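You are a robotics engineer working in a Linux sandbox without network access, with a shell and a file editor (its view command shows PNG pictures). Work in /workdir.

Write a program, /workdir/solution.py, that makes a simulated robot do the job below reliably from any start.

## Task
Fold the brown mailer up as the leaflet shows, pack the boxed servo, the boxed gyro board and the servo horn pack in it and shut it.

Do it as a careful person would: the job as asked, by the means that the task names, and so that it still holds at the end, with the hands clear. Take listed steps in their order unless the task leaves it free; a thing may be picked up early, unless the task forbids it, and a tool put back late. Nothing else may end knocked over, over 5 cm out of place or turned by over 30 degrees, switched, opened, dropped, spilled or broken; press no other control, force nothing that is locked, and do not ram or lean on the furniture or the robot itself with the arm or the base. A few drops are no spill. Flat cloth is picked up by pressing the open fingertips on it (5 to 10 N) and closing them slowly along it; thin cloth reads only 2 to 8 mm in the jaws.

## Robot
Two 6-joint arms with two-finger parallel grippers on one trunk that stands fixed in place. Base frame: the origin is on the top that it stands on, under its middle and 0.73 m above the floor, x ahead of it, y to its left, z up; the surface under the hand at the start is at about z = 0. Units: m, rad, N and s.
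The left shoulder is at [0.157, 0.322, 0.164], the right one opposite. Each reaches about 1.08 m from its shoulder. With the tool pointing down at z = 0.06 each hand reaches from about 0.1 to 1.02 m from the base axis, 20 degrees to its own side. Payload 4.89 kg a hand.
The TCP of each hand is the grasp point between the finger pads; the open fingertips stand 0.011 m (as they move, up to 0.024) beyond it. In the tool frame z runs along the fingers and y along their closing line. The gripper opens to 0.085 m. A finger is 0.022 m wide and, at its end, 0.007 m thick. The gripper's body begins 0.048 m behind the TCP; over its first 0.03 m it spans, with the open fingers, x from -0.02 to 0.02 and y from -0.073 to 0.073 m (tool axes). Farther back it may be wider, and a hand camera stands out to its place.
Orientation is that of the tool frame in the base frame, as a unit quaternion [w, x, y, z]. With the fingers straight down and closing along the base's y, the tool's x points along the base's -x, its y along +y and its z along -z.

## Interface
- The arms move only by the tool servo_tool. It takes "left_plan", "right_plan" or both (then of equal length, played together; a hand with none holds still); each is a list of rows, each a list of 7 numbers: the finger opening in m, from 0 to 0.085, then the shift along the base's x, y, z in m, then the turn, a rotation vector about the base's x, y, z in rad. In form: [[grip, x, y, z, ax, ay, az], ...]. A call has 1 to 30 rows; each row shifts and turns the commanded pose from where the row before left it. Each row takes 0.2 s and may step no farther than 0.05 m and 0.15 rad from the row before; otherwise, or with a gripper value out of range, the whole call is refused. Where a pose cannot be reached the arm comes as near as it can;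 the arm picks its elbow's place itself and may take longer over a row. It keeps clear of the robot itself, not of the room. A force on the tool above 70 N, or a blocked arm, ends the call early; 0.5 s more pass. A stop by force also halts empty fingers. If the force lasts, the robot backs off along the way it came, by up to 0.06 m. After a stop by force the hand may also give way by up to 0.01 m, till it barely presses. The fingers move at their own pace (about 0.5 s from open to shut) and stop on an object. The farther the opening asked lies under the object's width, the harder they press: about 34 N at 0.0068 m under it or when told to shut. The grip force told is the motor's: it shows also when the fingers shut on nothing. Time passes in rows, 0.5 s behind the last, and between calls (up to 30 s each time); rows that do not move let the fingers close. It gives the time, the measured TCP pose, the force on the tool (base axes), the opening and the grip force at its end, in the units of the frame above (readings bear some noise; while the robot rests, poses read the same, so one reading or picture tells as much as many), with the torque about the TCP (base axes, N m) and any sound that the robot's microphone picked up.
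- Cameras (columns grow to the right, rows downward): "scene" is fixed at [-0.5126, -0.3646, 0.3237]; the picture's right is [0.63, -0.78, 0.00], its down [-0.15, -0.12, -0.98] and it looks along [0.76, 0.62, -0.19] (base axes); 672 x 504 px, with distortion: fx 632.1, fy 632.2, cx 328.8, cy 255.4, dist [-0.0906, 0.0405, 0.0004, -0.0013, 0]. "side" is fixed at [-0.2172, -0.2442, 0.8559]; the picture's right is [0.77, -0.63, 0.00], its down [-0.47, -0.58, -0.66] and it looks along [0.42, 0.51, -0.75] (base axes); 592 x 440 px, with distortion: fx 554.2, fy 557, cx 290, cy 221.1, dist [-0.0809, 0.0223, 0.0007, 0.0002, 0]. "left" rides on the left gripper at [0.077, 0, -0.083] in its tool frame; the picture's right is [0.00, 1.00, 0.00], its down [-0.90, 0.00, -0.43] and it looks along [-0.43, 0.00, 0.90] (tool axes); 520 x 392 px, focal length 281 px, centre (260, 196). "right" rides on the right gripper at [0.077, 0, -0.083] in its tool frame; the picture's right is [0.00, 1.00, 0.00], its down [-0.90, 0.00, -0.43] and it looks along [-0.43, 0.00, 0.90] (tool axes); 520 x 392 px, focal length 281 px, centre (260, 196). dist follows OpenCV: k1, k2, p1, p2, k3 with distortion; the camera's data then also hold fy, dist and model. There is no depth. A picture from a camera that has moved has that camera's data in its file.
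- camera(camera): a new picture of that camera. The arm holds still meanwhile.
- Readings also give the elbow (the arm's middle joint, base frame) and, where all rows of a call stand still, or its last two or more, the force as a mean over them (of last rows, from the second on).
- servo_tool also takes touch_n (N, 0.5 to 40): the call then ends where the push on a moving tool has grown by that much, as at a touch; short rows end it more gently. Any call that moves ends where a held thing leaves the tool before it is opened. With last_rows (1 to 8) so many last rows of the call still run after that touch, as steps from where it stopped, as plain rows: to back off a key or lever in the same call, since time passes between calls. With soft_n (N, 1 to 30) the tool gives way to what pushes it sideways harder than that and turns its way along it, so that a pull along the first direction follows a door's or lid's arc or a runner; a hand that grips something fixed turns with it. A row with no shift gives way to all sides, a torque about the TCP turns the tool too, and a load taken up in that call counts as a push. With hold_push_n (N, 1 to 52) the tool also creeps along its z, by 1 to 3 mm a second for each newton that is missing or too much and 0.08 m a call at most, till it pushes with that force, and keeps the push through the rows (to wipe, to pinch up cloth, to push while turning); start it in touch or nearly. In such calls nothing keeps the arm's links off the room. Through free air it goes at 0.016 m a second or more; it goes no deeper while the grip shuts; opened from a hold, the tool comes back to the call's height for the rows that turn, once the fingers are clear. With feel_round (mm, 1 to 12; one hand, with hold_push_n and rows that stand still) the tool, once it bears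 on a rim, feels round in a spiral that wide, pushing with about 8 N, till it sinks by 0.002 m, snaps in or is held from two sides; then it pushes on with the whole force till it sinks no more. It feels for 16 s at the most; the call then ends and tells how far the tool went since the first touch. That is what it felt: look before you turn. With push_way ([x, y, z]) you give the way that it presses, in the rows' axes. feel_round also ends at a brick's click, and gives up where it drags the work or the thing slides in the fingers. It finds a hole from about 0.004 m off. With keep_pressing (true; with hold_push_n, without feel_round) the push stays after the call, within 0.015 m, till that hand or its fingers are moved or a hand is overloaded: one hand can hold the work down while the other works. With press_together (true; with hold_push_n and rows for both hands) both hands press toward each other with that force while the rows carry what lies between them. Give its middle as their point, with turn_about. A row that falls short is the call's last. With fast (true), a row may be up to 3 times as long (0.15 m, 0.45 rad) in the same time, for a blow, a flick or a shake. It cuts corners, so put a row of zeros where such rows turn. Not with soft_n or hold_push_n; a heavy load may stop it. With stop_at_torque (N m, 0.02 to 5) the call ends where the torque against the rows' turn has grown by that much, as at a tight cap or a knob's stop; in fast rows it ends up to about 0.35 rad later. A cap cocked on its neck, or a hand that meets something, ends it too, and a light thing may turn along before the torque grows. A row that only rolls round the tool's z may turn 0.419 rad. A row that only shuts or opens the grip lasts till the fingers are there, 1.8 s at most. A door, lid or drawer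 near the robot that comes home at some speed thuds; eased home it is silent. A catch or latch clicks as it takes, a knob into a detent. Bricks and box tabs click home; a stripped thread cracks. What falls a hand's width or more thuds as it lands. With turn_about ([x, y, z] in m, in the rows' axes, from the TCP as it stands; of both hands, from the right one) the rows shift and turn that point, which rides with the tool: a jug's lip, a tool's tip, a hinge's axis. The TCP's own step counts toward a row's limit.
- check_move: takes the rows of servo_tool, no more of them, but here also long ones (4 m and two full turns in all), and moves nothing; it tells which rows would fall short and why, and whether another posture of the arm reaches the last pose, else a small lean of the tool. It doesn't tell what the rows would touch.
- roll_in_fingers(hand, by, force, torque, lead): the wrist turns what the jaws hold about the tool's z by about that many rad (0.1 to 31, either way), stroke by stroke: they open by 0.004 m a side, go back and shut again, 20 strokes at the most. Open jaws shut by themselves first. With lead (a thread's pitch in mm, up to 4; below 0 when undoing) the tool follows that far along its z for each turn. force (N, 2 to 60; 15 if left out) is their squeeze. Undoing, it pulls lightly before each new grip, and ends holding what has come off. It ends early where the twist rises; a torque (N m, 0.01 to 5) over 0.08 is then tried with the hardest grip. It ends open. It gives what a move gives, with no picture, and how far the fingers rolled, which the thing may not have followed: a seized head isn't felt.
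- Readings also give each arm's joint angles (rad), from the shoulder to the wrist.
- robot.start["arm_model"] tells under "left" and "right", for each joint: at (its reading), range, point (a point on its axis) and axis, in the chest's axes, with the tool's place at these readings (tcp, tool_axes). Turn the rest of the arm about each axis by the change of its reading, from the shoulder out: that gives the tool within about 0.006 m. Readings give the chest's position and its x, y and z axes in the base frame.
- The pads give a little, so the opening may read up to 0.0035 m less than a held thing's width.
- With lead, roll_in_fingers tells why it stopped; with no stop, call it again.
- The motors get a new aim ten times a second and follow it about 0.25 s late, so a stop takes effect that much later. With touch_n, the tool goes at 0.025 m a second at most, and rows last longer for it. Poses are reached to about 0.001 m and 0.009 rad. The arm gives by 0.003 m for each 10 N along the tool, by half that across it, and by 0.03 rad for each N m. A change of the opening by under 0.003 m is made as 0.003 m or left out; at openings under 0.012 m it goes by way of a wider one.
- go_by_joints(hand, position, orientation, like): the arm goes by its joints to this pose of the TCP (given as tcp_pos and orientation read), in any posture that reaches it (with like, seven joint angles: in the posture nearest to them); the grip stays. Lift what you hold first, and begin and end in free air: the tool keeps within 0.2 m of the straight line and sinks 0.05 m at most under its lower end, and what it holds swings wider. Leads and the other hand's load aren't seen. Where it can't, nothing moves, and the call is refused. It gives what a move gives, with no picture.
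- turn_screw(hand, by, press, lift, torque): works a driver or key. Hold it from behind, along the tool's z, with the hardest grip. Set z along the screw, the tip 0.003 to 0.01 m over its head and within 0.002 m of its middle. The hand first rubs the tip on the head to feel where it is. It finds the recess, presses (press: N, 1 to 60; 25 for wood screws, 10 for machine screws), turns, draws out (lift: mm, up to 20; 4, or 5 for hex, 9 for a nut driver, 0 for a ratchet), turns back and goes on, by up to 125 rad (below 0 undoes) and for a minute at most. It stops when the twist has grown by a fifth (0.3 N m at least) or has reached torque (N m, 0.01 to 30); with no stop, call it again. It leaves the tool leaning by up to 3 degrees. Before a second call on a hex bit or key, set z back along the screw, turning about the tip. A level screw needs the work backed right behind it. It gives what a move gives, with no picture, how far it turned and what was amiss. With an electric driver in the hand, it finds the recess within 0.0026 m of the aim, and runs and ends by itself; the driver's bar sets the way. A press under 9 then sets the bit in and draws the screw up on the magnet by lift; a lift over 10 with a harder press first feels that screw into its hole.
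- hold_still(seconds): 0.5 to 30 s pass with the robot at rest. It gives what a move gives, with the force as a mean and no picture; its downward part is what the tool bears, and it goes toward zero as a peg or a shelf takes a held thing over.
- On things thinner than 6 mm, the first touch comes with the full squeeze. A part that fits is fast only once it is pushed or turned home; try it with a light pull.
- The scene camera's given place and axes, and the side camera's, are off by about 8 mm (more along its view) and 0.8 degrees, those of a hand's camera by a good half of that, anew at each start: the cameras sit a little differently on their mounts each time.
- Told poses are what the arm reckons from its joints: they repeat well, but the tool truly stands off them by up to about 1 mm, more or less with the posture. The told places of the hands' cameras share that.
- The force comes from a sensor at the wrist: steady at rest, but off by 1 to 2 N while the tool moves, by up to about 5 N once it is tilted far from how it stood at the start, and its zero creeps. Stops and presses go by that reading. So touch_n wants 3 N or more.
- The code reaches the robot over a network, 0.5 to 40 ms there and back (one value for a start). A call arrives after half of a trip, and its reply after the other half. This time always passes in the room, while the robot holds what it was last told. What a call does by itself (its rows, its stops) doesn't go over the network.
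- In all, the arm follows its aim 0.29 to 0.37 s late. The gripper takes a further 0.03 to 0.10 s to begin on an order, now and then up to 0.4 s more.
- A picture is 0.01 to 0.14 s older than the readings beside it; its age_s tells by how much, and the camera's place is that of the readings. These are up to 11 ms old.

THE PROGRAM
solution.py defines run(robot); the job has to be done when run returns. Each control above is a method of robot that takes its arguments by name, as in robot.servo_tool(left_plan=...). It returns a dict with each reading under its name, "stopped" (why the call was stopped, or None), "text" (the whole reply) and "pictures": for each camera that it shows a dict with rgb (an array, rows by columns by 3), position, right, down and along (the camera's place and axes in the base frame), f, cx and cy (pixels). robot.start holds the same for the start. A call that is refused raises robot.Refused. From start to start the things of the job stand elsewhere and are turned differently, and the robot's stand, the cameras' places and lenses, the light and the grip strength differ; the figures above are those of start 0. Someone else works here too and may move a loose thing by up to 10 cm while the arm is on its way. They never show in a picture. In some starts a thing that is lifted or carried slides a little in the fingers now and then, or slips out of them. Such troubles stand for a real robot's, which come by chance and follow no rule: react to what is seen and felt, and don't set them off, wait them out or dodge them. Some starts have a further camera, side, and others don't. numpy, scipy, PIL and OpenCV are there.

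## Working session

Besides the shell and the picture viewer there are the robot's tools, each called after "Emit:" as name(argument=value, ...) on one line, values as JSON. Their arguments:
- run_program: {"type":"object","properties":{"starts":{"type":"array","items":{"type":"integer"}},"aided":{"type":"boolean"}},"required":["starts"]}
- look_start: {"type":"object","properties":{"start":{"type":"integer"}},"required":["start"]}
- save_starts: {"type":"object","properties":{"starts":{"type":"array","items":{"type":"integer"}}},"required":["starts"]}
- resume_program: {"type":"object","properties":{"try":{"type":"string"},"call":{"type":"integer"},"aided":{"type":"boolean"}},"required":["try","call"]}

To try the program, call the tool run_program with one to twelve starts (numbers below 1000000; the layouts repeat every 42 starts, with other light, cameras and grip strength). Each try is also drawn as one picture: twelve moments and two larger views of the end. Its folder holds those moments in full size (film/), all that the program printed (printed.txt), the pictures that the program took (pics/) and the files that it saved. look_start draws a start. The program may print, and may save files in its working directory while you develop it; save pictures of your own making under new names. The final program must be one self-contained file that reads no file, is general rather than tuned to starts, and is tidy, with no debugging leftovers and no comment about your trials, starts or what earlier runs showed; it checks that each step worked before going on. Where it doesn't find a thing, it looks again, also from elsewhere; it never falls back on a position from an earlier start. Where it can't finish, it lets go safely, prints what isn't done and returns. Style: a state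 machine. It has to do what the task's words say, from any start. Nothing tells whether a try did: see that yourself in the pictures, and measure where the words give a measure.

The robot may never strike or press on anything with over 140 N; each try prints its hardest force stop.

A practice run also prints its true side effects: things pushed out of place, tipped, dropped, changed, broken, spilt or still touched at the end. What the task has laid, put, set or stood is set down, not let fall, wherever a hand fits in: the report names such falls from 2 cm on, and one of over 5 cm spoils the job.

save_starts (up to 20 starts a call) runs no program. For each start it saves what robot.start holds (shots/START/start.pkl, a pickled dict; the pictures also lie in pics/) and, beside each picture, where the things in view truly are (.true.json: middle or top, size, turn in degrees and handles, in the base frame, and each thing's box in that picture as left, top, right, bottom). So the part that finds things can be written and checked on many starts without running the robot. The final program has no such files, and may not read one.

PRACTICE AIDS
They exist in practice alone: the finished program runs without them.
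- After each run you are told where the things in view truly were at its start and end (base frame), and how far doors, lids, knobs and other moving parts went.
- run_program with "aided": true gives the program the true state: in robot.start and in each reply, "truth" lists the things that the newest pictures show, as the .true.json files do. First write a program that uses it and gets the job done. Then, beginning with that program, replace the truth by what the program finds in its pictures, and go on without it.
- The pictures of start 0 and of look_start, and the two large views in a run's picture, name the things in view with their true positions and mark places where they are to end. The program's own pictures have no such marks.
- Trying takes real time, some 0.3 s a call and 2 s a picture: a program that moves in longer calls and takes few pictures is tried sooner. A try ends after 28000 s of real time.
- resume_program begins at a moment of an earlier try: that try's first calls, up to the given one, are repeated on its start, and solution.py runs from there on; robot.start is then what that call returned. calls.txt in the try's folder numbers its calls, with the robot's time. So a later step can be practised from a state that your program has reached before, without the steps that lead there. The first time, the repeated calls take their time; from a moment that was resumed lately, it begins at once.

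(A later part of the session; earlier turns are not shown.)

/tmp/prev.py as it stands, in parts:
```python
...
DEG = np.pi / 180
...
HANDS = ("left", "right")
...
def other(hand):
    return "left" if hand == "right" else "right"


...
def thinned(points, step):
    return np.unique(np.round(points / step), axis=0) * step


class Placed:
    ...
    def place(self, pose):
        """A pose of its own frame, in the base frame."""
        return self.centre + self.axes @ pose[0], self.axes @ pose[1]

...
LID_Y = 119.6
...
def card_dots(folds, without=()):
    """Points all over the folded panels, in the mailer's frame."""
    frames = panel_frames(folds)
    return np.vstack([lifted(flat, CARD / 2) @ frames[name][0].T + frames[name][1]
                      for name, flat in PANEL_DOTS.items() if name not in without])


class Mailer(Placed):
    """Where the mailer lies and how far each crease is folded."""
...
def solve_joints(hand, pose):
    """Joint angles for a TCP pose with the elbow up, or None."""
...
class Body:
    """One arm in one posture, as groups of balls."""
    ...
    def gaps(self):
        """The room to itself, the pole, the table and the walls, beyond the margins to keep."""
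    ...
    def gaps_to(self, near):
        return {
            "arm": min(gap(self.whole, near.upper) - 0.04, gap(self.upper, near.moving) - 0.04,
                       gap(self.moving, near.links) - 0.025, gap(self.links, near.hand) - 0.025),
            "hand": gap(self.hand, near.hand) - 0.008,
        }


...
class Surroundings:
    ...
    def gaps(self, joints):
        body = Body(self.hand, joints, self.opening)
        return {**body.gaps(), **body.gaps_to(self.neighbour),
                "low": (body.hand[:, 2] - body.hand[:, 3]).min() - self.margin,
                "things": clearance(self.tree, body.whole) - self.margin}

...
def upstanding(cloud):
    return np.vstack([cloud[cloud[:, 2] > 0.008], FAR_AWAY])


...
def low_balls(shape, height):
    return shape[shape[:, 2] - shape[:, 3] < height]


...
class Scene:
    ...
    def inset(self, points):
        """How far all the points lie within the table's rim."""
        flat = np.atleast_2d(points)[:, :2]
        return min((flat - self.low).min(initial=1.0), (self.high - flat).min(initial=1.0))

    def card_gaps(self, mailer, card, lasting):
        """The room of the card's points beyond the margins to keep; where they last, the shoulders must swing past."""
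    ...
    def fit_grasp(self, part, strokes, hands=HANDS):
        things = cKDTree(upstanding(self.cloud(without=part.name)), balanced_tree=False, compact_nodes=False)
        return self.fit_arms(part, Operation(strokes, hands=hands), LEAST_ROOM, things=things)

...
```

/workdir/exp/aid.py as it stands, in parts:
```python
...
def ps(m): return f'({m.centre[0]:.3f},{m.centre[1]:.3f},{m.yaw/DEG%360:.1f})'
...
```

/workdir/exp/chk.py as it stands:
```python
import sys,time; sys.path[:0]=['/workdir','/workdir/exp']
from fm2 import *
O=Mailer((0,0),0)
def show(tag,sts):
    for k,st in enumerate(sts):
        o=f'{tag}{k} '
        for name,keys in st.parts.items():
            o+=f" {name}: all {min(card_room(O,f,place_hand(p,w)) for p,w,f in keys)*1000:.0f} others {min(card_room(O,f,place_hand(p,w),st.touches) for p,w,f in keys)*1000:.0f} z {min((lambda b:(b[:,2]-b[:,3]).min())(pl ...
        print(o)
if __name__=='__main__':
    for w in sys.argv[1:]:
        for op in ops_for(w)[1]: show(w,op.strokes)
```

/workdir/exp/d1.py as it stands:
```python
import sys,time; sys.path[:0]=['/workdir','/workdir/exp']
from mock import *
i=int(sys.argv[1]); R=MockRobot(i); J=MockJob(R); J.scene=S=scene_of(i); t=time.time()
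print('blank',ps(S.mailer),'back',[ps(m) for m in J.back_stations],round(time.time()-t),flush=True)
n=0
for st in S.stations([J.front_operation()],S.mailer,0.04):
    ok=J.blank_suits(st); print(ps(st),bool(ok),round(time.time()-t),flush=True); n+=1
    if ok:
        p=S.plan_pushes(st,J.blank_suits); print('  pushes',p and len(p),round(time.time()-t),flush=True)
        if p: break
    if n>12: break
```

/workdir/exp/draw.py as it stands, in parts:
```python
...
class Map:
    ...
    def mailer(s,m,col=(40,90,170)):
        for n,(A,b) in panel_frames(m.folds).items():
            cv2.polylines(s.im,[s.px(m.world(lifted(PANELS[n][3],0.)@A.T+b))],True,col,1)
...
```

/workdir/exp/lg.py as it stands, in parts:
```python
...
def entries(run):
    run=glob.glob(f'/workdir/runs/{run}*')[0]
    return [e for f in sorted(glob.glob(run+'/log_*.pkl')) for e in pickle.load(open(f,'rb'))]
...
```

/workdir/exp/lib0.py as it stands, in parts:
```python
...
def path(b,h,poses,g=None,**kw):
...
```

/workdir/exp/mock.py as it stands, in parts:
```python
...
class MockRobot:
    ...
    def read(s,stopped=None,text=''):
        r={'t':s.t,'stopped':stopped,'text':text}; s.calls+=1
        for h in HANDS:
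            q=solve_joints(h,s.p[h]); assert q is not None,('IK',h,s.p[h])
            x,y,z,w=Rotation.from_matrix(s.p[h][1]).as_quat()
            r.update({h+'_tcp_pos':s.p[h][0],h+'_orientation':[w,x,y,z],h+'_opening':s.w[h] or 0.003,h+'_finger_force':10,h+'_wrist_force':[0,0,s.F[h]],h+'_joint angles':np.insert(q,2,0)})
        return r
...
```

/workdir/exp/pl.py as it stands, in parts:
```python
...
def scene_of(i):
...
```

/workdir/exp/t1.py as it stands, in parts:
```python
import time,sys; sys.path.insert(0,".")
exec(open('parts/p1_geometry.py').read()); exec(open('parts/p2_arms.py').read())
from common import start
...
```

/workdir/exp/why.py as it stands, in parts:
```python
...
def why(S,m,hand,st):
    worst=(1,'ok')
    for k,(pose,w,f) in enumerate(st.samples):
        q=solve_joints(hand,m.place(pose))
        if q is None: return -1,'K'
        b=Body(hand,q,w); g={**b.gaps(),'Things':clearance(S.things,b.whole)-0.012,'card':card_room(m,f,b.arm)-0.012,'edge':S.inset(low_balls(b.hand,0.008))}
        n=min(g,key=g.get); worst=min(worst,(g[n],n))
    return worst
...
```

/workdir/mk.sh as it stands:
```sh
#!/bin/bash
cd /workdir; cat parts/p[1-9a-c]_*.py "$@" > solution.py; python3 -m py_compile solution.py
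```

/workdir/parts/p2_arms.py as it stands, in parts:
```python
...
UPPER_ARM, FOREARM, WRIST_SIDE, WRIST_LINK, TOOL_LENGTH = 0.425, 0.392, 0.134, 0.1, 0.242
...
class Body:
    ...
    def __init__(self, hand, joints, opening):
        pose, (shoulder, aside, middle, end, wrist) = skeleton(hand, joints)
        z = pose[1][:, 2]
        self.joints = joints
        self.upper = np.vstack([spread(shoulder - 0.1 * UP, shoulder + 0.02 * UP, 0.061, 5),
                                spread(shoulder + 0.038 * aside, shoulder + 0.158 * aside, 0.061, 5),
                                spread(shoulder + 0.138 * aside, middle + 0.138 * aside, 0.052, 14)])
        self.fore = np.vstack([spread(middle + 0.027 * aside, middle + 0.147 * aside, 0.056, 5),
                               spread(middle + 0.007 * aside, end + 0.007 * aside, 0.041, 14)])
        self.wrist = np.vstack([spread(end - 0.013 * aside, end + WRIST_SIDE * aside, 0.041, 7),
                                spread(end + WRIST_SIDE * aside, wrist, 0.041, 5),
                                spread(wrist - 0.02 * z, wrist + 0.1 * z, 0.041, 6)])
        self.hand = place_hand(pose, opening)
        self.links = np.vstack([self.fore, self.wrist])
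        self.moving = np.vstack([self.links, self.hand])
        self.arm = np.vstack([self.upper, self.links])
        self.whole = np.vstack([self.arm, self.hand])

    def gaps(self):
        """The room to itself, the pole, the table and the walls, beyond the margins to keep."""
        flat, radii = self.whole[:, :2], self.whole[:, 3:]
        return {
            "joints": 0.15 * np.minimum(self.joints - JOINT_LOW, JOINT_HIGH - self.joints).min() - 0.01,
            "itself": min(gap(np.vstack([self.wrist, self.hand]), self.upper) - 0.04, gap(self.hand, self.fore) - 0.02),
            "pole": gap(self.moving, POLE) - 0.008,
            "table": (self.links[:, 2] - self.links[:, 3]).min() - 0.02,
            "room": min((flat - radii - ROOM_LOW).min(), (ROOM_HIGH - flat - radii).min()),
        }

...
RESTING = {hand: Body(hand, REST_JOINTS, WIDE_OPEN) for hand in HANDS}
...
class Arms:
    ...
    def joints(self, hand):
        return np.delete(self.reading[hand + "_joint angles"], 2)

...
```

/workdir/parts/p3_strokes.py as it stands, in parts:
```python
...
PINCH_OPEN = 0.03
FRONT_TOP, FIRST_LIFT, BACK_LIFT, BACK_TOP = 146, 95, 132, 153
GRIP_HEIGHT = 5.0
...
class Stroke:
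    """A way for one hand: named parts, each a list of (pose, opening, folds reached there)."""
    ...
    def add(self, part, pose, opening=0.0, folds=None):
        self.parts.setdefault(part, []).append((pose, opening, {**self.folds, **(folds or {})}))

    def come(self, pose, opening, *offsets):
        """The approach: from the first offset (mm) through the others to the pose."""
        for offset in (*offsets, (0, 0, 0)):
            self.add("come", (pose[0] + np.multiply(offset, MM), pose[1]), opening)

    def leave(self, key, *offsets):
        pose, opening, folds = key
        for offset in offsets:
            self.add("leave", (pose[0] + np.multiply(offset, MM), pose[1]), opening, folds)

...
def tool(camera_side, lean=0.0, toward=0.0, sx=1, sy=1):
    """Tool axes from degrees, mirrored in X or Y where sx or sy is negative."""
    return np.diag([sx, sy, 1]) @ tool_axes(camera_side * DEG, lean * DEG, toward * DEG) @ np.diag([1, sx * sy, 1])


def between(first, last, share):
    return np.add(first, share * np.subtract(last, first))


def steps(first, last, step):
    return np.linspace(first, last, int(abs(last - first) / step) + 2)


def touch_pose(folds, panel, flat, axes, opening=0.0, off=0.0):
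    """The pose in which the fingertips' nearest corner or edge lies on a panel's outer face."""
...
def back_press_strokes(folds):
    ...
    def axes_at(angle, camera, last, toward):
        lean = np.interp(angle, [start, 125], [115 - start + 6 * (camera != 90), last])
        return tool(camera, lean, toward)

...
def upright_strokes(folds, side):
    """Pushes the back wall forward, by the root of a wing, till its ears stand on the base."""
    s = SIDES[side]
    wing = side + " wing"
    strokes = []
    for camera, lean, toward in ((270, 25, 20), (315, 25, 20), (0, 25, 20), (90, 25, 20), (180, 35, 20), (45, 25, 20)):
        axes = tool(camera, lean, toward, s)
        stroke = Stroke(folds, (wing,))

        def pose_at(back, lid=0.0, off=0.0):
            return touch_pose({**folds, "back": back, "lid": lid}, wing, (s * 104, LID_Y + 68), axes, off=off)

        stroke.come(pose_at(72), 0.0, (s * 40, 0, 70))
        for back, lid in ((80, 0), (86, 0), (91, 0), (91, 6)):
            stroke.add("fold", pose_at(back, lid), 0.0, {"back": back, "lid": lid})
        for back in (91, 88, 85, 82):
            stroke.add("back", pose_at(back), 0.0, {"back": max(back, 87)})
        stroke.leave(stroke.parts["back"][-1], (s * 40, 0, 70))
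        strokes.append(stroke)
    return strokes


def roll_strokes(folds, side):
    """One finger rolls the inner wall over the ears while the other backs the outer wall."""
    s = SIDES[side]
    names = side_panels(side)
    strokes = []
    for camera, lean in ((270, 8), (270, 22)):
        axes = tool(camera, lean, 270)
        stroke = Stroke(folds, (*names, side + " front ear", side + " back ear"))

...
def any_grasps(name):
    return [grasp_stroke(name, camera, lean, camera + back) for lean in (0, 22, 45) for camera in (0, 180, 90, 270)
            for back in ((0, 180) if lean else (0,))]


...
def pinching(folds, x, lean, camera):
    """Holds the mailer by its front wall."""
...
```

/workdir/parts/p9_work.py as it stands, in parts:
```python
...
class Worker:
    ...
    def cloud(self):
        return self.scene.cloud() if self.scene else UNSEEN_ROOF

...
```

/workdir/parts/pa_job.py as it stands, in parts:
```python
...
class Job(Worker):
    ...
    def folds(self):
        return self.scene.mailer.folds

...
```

```bash
cd /workdir && export OMP_NUM_THREADS=1 && python3 - <<'E'
s=open('parts/p3_strokes.py').read()
s=s.replace("6 * (camera != 90)","12 * (camera != 90)").replace("146, 95, 132, 153","146, 95, 132, 152")
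a=s.index("    for camera, lean, toward in ((270, 25, 20), (315, 25, 20)"); b=s.index("def roll_strokes")
s=s[:a]+'''    start = min(folds["back"], 80) - 3
    for camera, lean in ((270, 28), (315, 28), (0, 28), (90, 28), (180, 38), (45, 28)):
        axes = tool(camera, lean, 35, s)
        stroke = Stroke(folds, (wing,))

        def pose_at(back, lid=0.0, off=0.0):
            return touch_pose({**folds, "back": back, "lid": lid}, wing, (s * 104, LID_Y + 68), axes, off=off)

        stroke.come(pose_at(start, off=10), 0.0, (s * 45, 25, 50))
        for back, lid in [(back, 0) for back in steps(start, 91, 5)] + [(91, 6)]:
            stroke.add("fold", pose_at(back, lid), 0.0, {"back": max(back, folds["back"]), "lid": lid})
        for back in (91, 88, 85, 82, 78):
            stroke.add("back", pose_at(back), 0.0, {"back": max(back, 87)})
        stroke.leave(stroke.parts["back"][-1], (s * 45, 25, 50))
        strokes.append(stroke)
    return strokes


'''+s[b:]
open('parts/p3_strokes.py','w').write(s)
E
./mk.sh; python3 exp/chk.py press72 left_side | tail -13 | cut -c1-200; python3 - <<'E'
import sys; sys.path[:0]=['/workdir/exp']
from lg import *
E=entries('047_start23'); print(len(E)); e=E[20]
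for k in ('brown mailer','front wall','back wall'): print(e['truth'].get(k))
print(E[-1]['mounts'])
E
```

```text
press723  come: all 12 others 16 z 36; fold: all 3 others 8 z 23; back: all 3 others 11 z 28; leave: all 22 others 22 z 48;
press724  come: all 12 others 16 z 36; fold: all 3 others 5 z 26; back: all 3 others 5 z 32; leave: all 22 others 22 z 49;
press725  come: all 12 others 16 z 36; fold: all 3 others 5 z 26; back: all 3 others 5 z 32; leave: all 22 others 22 z 49;
left_side0  come: all 73 others 73 z 8; felt: all 66 others 66 z 0; walk: all 54 others 54 z 0; fold: all 2 others 15 z 15; back: all 2 others 15 z 53; leave: all 30 others 85 z 53;
left_side1  come: all 47 others 47 z 8; felt: all 43 others 43 z 0; walk: all 23 others 23 z 0; fold: all 2 others 15 z 15; back: all 2 others 15 z 53; leave: all 30 others 73 z 53;
left_side0  come: all 16 others 83 z 67; fold: all 0 others 35 z 64; shut: all 1 others 30 z 16; leave: all 9 others 30 z 16; seat: all 10 others 16 z 74;
left_side1  come: all 15 others 93 z 65; fold: all -1 others 41 z 62; shut: all -0 others 16 z 14; leave: all 9 others 16 z 14; seat: all 8 others 45 z 72;
left_side0  come: all 30 others 37 z 119; fold: all 2 others 14 z 122; back: all 3 others 15 z 122; leave: all 59 others 79 z 172;
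left_side1  come: all 28 others 28 z 122; fold: all 3 others 15 z 124; back: all 4 others 16 z 124; leave: all 60 others 81 z 174;
left_side2  come: all 26 others 35 z 120; fold: all 2 others 9 z 122; back: all 3 others 11 z 123; leave: all 59 others 77 z 173;
left_side3  come: all 30 others 37 z 119; fold: all 2 others 14 z 122; back: all 3 others 15 z 122; leave: all 59 others 79 z 172;
left_side4  come: all 29 others 35 z 118; fold: all 2 others 8 z 120; back: all 2 others 10 z 121; leave: all 58 others 77 z 171;
left_side5  come: all 31 others 39 z 118; fold: all 3 others 18 z 120; back: all 4 others 19 z 121; leave: all 60 others 81 z 171;
78
{'name': 'brown mailer', 'centre': [0.271, -0.087, 0.002], 'size': [0.186, 0.113, 0.003], 'yaw': 123.0, 'tilt': 0, 'foot_top_z': [0.0, 0.003]}
{'name': 'brown mailer front wall', 'centre': [0.321, -0.054, 0.033], 'moves': 'turns', 'axis': [0.55, -0.84, 0.0], 'pivot': [0.318, -0.056, 0.002], 'now': 83.5, 'shut_open': [90.0, 0.0]}
{'name': 'brown mailer back wall', 'centre': [0.197, -0.135, 0.002], 'moves': 'turns', 'axis': [-0.55, 0.84, 0.0], 'pivot': [0.223, -0.118, 0.002], 'now': 0.0, 'shut_open': [90.0, 0.0]}
{'left': array([0.0002, 0.0015, 0.004 , 0.003 , 0.0028, 0.0018]), 'right': array([-0.0033,  0.0015, -0.0012, -0.0044, -0.0039,  0.0035])}
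```

```bash
cd /workdir && python3 exp/lg.py 047_start23 150 200 pics all
```

```text
(no output)
```

View /workdir/v/tmp.jpg

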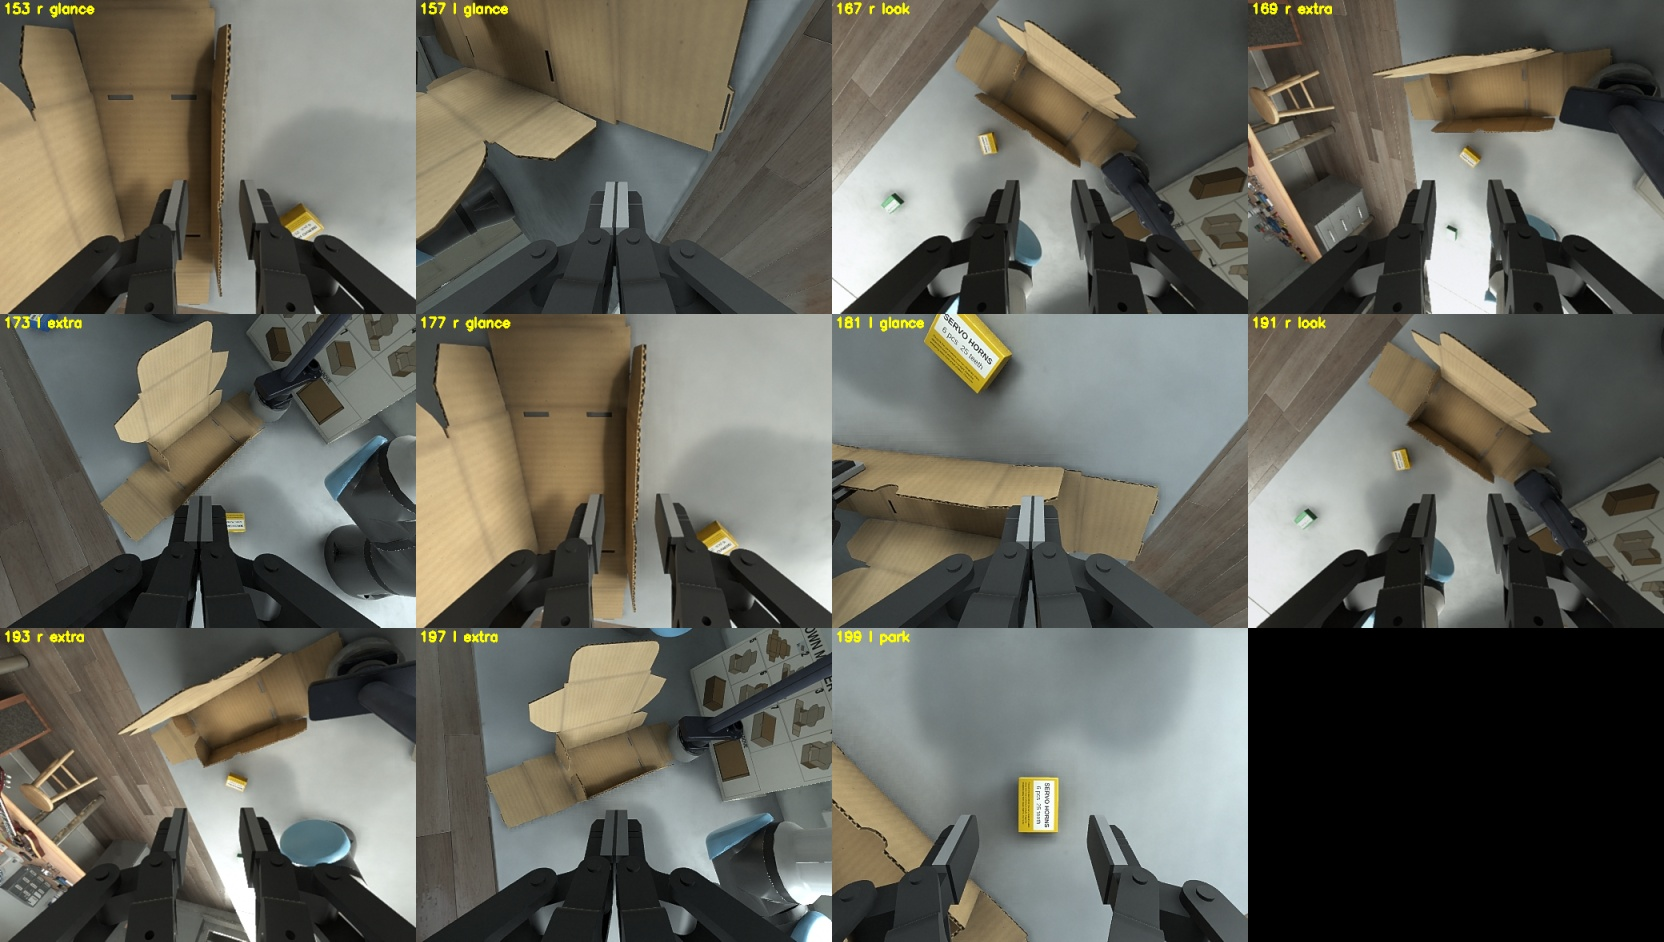

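```bash
cd /workdir && export OMP_NUM_THREADS=1 && python3 - <<'E'
s=open('parts/p2_arms.py').read()
s=s.replace("        self.joints = joints\n","        self.joints, self.outreach = joints, abs(np.cross(aside, wrist - shoulder)[2]) * np.sign(np.sin(joints[1]) * UPPER_ARM + 1)\n")
s=s.replace("        self.joints, self.outreach = joints, abs(np.cross(aside, wrist - shoulder)[2]) * np.sign(np.sin(joints[1]) * UPPER_ARM + 1)\n",
"        self.joints = joints\n        self.outreach = np.cross(wrist - shoulder, aside)[2] * (1 if hand == \"right\" else -1)\n")
s=s.replace('''            "itself": min(''','''            "outreach": self.outreach - 0.11,
            "itself": min(''')
open('parts/p2_arms.py','w').write(s)
E
./mk.sh; cat > exp/d2.py <<'E'
import sys,time; sys.path[:0]=['/workdir','/workdir/exp']
from why import *
print([b.outreach for b in RESTING.values()])
for i in range(42):
    S=scene_of(i)
    for n,p in S.parts.items():
        g=S.fit_grasp(p,any_grasps(n))
        if not g or g.room<0.006:
            things=cKDTree(upstanding(S.cloud(without=n))); S.things=things
            print(i,n,ps(p),g and g.room,sorted([(round(w[0],3),w[1],h[0],k) for h in HANDS for k,st in enumerate(any_grasps(n)) for w in [why(S,p,h,st)]])[::-1][:4])
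E
python3 exp/d2.py | sed 's/np.float64//g'; timeout 300 python3 exp/d1.py 4
```

```text
[(0.2932627900463653), (0.2932627900463653)]
3 boxed gyro board (0.00,-0.09,357) None [((0.026), 'pole', 'l', 17), ((-0.003), 'pole', 'l', 9), ((-0.01), 'joints', 'l', 10), ((-0.013), 'pole', 'r', 3)]
5 servo horn pack (0.04,-0.26,115) 0.002619829583932018 [((0.063), 'pole', 'l', 3), ((0.063), 'pole', 'l', 2), ((0.056), 'Things', 'l', 9), ((0.048), 'Things', 'l', 0)]
25 boxed gyro board (0.07,-0.08,113) 0.002572507704963242 [((0.034), 'pole', 'l', 13), ((0.023), 'pole', 'l', 5), ((0.003), 'pole', 'r', 1), ((-0.001), 'pole', 'r', 18)]
blank (0.31,-0.45,100) back ['(0.20,-0.20,345)', '(0.20,0.20,195)'] 28
(0.24,-0.20,75) False 44
(0.28,-0.24,165) False 45
(0.24,-0.16,105) False 46
(0.20,-0.12,90) False 47
(0.24,-0.20,180) False 47
(0.20,-0.12,120) False 47
(0.16,-0.16,105) False 49
(0.28,-0.16,165) False 50
(0.28,-0.24,195) False 51
(0.24,-0.12,60) False 51
(0.28,-0.32,150) False 51
(0.24,-0.08,105) False 54
(0.20,-0.24,60) False 55
```

```bash
cd /workdir && export OMP_NUM_THREADS=1 && cat > exp/d2.py <<'E'
import sys,time; sys.path[:0]=['/workdir','/workdir/exp']
from why import *
def R(d): return {k:round(float(v),3) for k,v in d.items() if v<0.02}
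for i,n,ks in ((3,'boxed gyro board',(17,)),(5,'servo horn pack',(3,2))):
    S=scene_of(i); p=S.parts[n]
    for k in ks:
        for pose,w,f in any_grasps(n)[k].samples:
            q=solve_joints('left',p.place(pose)); b=Body('left',q,w); print(i,k,np.round(q,2),R(b.gaps_to(RESTING['right'])),S.inset(low_balls(b.hand,0.008)))
S=scene_of(4); F=S.mailer.folds|{'front':86}; card=thinned(card_dots(F),12.)
for a,b in (((0.24,-0.2,75),(0.2,-0.2,-15)),((0.24,-0.2,180),(0.2,0.2,195))):
  for h in HANDS:
    for c in (0,180):
        o=[]
        for u in np.linspace(0,1,7):
            v=between(a,b,u); m=Mailer(v[:2],v[2]*DEG,F); q=solve_joints(h,m.place(pinching(F,0,0,c).parts['hold'][0][0]))
            if q is None: o.append('K'); continue
            B=Body(h,q,0.003); o.append({k:v for k,v in R({**S.card_gaps(m,card,card),**B.gaps(),**B.gaps_to(RESTING[other(h)])}).items() if v<0})
        print(h,c,o)
E
python3 exp/d2.py | sed 's/np.float64//g'
```

```text
3 17 [ 1.47  0.63  1.35  1.2   1.68 -0.11] {'arm': -0.093} 1.0
3 17 [ 1.47  0.68  1.4   1.31  1.68 -0.11] {'arm': -0.079} 1.0
3 17 [ 1.47  0.72  1.43  1.37  1.68 -0.11] {'arm': -0.07} 1.0
5 3 [ 1.41  0.53  1.51  2.04  1.57 -1.3 ] {'arm': -0.111} 1.0
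5 3 [ 1.41  0.6   1.56  2.16  1.57 -1.3 ] {'arm': -0.112} 1.0
5 3 [ 1.41  0.64  1.58  2.22  1.57 -1.3 ] {'arm': -0.112} 1.0
5 2 [1.41 0.53 1.51 2.04 1.57 1.85] {'arm': -0.111} 1.0
5 2 [1.41 0.6  1.56 2.16 1.57 1.85] {'arm': -0.112} 1.0
5 2 [1.41 0.64 1.58 2.22 1.57 1.85] {'arm': -0.112} 1.0
left 0 [{}, {}, {}, {}, {'arm': -0.007}, {'arm': -0.027}, {'arm': -0.049}]
left 180 [{}, {}, {}, {'arm': -0.022}, {'arm': -0.049}, {'arm': -0.07}, {'arm': -0.085}]
right 0 [{}, {}, {}, {}, 'K', {'joints': -0.007, 'itself': -0.002}, {'joints': -0.007, 'itself': -0.009}]
right 180 [{}, {}, {}, {}, {'joints': -0.001, 'itself': -0.008}, {'joints': -0.005, 'itself': -0.027}, {'joints': -0.007, 'itself': -0.038}]
left 0 [{}, {}, {}, {}, {}, {}, {'joints': -0.007, 'itself': -0.038}]
left 180 [{}, {}, {}, {}, {}, {}, {'joints': -0.007, 'itself': -0.009}]
right 0 [{}, {}, {}, {}, {}, {'arm': -0.03}, {'arm': -0.085}]
right 180 [{}, {}, {}, {}, {}, {'arm': -0.01}, {'arm': -0.049}]
```

```bash
cd /workdir && ls && wc -l parts/*.py exp/*.py && cat mk.sh
```

```text
__pycache__
common.py
exp
mk.sh
parts
pics
runs
shots
solution.py
start0
v
   223 parts/p1_geometry.py
   348 parts/p2_arms.py
   454 parts/p3_strokes.py
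   260 parts/p4_fit.py
    89 parts/p5_pictures.py
   111 parts/p6_room.py
   128 parts/p7_find.py
    79 parts/p8_eyes.py
   311 parts/p9_work.py
   275 parts/pa_job.py
   103 exp/aid.py
    18 exp/c2.py
    12 exp/chk.py
    20 exp/cnt.py
    11 exp/d1.py
    18 exp/d2.py
   105 exp/dev.py
    35 exp/draw.py
    13 exp/e1.py
    29 exp/e2.py
    27 exp/e3.py
    29 exp/e4.py
    22 exp/e5.py
    33 exp/e6.py
    24 exp/e7.py
    14 exp/e8.py
    67 exp/f1.py
    39 exp/f2.py
    21 exp/f3.py
    54 exp/f4.py
    17 exp/f9.py
    60 exp/fitcol.py
    24 exp/fitpole.py
    42 exp/fm.py
    39 exp/fm2.py
     8 exp/g1.py
    17 exp/g2.py
    24 exp/h1.py
    24 exp/h2.py
    26 exp/kin.py
    15 exp/ld.py
     9 exp/leaf.py
    37 exp/lg.py
    61 exp/lib0.py
    60 exp/mock.py
    30 exp/pl.py
    21 exp/r1.py
    13 exp/r2.py
    26 exp/r3.py
    17 exp/r4.py
    40 exp/s1.py
    59 exp/st.py
    15 exp/t1.py
    28 exp/t2.py
    43 exp/var.py
    30 exp/why.py
     8 exp/x1.py
    11 exp/x2.py
  3776 total
#!/bin/bash
cd /workdir; cat parts/p[1-9a-c]_*.py "$@" > solution.py; python3 -m py_compile solution.py
```

```bash
cd /workdir && cat parts/p1_geometry.py
```

```text
"""Fold a mailer, pack three boxed parts in it and shut it, with two arms.

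Lengths are in metres in the base frame. Places on the mailer are in millimetres in its own
frame: X to its right, Y toward the lid, Z up, from the middle of its base.
"""
import heapq
import itertools
from collections import Counter, namedtuple
from functools import cached_property, lru_cache

import cv2
import numpy as np
from scipy.optimize import least_squares
from scipy.spatial import cKDTree
from scipy.spatial.distance import cdist
from scipy.spatial.transform import Rotation

MM = 0.001
DEG = np.pi / 180
UP = np.array([0.0, 0.0, 1.0])
HANDS = ("left", "right")
FAR_AWAY = np.array([[9.0, 9.0, 9.0]])


class Trouble(Exception):
    """A step did not work."""


# ---------------------------------------------------------------- geometry

def unit(v):
    v = np.asarray(v, float)
    return v / np.linalg.norm(v)


def turn(rotvec):
    return cv2.Rodrigues(np.asarray(rotvec, float))[0]


def turn_between(first, second):
    return Rotation.from_matrix(second @ first.T).as_rotvec()


def wrap(angle):
    return (angle + np.pi) % (2 * np.pi) - np.pi


def heading(angle):
    return np.array([np.cos(angle), np.sin(angle), 0.0])


def other(hand):
    return "left" if hand == "right" else "right"


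def tool_axes(camera_side, lean=0.0, toward=0.0):
    """Fingers down with the camera toward one heading, then the wrist leant toward another."""
    x = heading(camera_side)
    upright = np.column_stack([x, np.cross(-UP, x), -UP])
    return turn(lean * heading(toward + np.pi / 2)) @ upright


def dots(a, b, step):
    count = max(2, int(np.ceil(np.linalg.norm(np.subtract(b, a)) / step)) + 1)
    return np.linspace(a, b, count)


def lifted(flat, height):
    return np.column_stack([flat, np.full(len(flat), height)])


def thinned(points, step):
    return np.unique(np.round(points / step), axis=0) * step


class Placed:
    """A thing that lies on the table, with a frame of its own."""

    def __init__(self, centre, yaw):
        self.centre = np.array([centre[0], centre[1], 0.0])
        self.yaw = float(yaw)

    @cached_property
    def axes(self):
        return turn(self.yaw * UP)

    def world(self, points):
        return self.centre + np.asarray(points, float) @ self.axes.T * MM

    def local(self, points):
        return (np.asarray(points, float) - self.centre) @ self.axes / MM

    def place(self, pose):
        """A pose of its own frame, in the base frame."""
        return self.centre + self.axes @ pose[0], self.axes @ pose[1]

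    def apart(self, another):
        """How far it lies from another place, with a turn counted as the way of a point 17 cm out."""
        return np.hypot(np.linalg.norm(self.centre - another.centre), 0.17 * wrap(self.yaw - another.yaw))


def fill_outline(outline, step):
    """Points along the rim of a polygon and on a grid within it."""
    outline = np.asarray(outline, np.float32)
    rim = [dots(a, b, step)[:-1] for a, b in zip(outline, np.roll(outline, -1, 0))]
    low, high = outline.min(0), outline.max(0)
    grid = [(x, y) for x in np.arange(low[0], high[0], step) for y in np.arange(low[1], high[1], step)
            if cv2.pointPolygonTest(outline, (float(x), float(y)), True) > step / 2]
    return np.vstack(rim + [np.reshape(grid, (-1, 2))])


# ---------------------------------------------------------------- the mailer

CARD = 3.0
WALL_Y = 56.5
EAR_X = 90.0
SIDE_X = 93.2
TOP_X = 156.3
INNER_X = 163.1
LID_Y = 119.6
WING_X = 82.0
FLAP_Y = 229.1
FRONT_EDGE = -118.5
FLAP_EDGE = 285.0
SIDE_EDGE = 222.0


def mirrored(half):
    return half + [(-x, y) for x, y in reversed(half)]


def panel_table():
    """Each panel's parent, a point of its crease, the way it extends and its flat outline."""
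    table = {
        "base": (None, (0, 0), (0, 0), mirrored([(SIDE_X, -WALL_Y), (SIDE_X, WALL_Y)])),
        "front": ("base", (0, -WALL_Y), (0, -1),
                  mirrored([(3, -109), (8, -112.5), (10, FRONT_EDGE), (EAR_X, FRONT_EDGE), (EAR_X, -WALL_Y)])),
        "back": ("base", (0, WALL_Y), (0, 1), mirrored([(EAR_X, WALL_Y), (EAR_X, LID_Y)])),
        "lid": ("back", (0, LID_Y), (0, 1), mirrored([(WING_X, LID_Y), (WING_X, FLAP_Y)])),
        "flap": ("lid", (0, FLAP_Y), (0, 1),
                 mirrored([(77, FLAP_Y), (77, 265), (75, 274), (68, 282), (57, FLAP_EDGE)])),
    }
    ear = [(EAR_X, 59), (137, 59), (140, 62), (140, 102), (117, 115), (EAR_X, 117)]
    wing = [(WING_X, 120.5), (100, 126), (113, 136), (125, 150), (135, 166), (135, 203), (WING_X, 222)]
    for side, s in (("left", -1), ("right", 1)):
        for name, parent, crease, outline in (
                ("front ear", "front", EAR_X, [(x, -y) for x, y in ear]),
                ("back ear", "back", EAR_X, ear),
                ("wing", "lid", WING_X, wing),
                ("outer", "base", SIDE_X, [(SIDE_X, -57.5), (TOP_X, -57.5), (TOP_X, 57.5), (SIDE_X, 57.5)]),
                ("top", side + " outer", TOP_X, [(TOP_X, -53.5), (INNER_X, -53.5), (INNER_X, 53.5), (TOP_X, 53.5)]),
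                ("inner", side + " top", INNER_X, [(INNER_X, -53.5), (SIDE_EDGE, -51), (SIDE_EDGE, 51), (INNER_X, 53.5)])):
            table[f"{side} {name}"] = (parent, (s * crease, 0), (s, 0), [(s * x, y) for x, y in outline])
    return table


PANELS = panel_table()
PANEL_DOTS = {name: fill_outline(panel[3], 10.0) for name, panel in PANELS.items()}
SIDES = {"left": -1, "right": 1}


def side_panels(side):
    return tuple(f"{side} {name}" for name in ("outer", "top", "inner"))


def panel_frames(folds):
    """For fold angles in degrees, the turn and shift that take each panel from flat to its place."""
    frames = {}
    for name, (parent, crease, way, _) in PANELS.items():
        if parent is None:
            frames[name] = (np.eye(3), np.zeros(3))
            continue
        pivot = np.array([*crease, CARD / 2])
        fold = turn(np.array([way[1], -way[0], 0.0]) * folds.get(name, 0.0) * DEG)
        axes, shift = frames[parent]
        frames[name] = (axes @ fold, axes @ (pivot - fold @ pivot) + shift)
    return frames


def on_panel(folds, name, flat_point):
    axes, shift = panel_frames(folds)[name]
    return axes @ np.asarray(flat_point, float) + shift


def card_dots(folds, without=()):
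    """Points all over the folded panels, in the mailer's frame."""
    frames = panel_frames(folds)
    return np.vstack([lifted(flat, CARD / 2) @ frames[name][0].T + frames[name][1]
                      for name, flat in PANEL_DOTS.items() if name not in without])


class Mailer(Placed):
    """Where the mailer lies and how far each crease is folded."""

    def __init__(self, centre, yaw, folds=None):
        super().__init__(centre, yaw)
        self.folds = {name: 0.0 for name in PANELS} | dict(folds or {})

    def cloud(self):
        return self.world(card_dots(self.folds))


# ---------------------------------------------------------------- the boxed parts

# Each part's size in mm, and its range of hues in degrees (warm is 0, green 90).
PARTS = {
    "servo horn pack": ((50, 36, 17), (33, 66)),
    "boxed gyro board": ((54, 38, 17), (70, 135)),
    "boxed servo": ((58, 42, 20), (150, 220)),
}
BOX_CORNERS = np.array([(x, y, z) for x in np.linspace(-0.5, 0.5, 5) for y in np.linspace(-0.5, 0.5, 4) for z in (0.0, 1.0)])


class Part(Placed):
    """A boxed part that lies with its length along its own X, at some height above the table."""

    def __init__(self, name, centre, yaw, floor=0.0):
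        super().__init__(centre, yaw)
        self.name, self.floor = name, floor
        self.size = np.array(PARTS[name][0], float)

    def cloud(self):
        return self.world(BOX_CORNERS * self.size) + self.floor * UP
```

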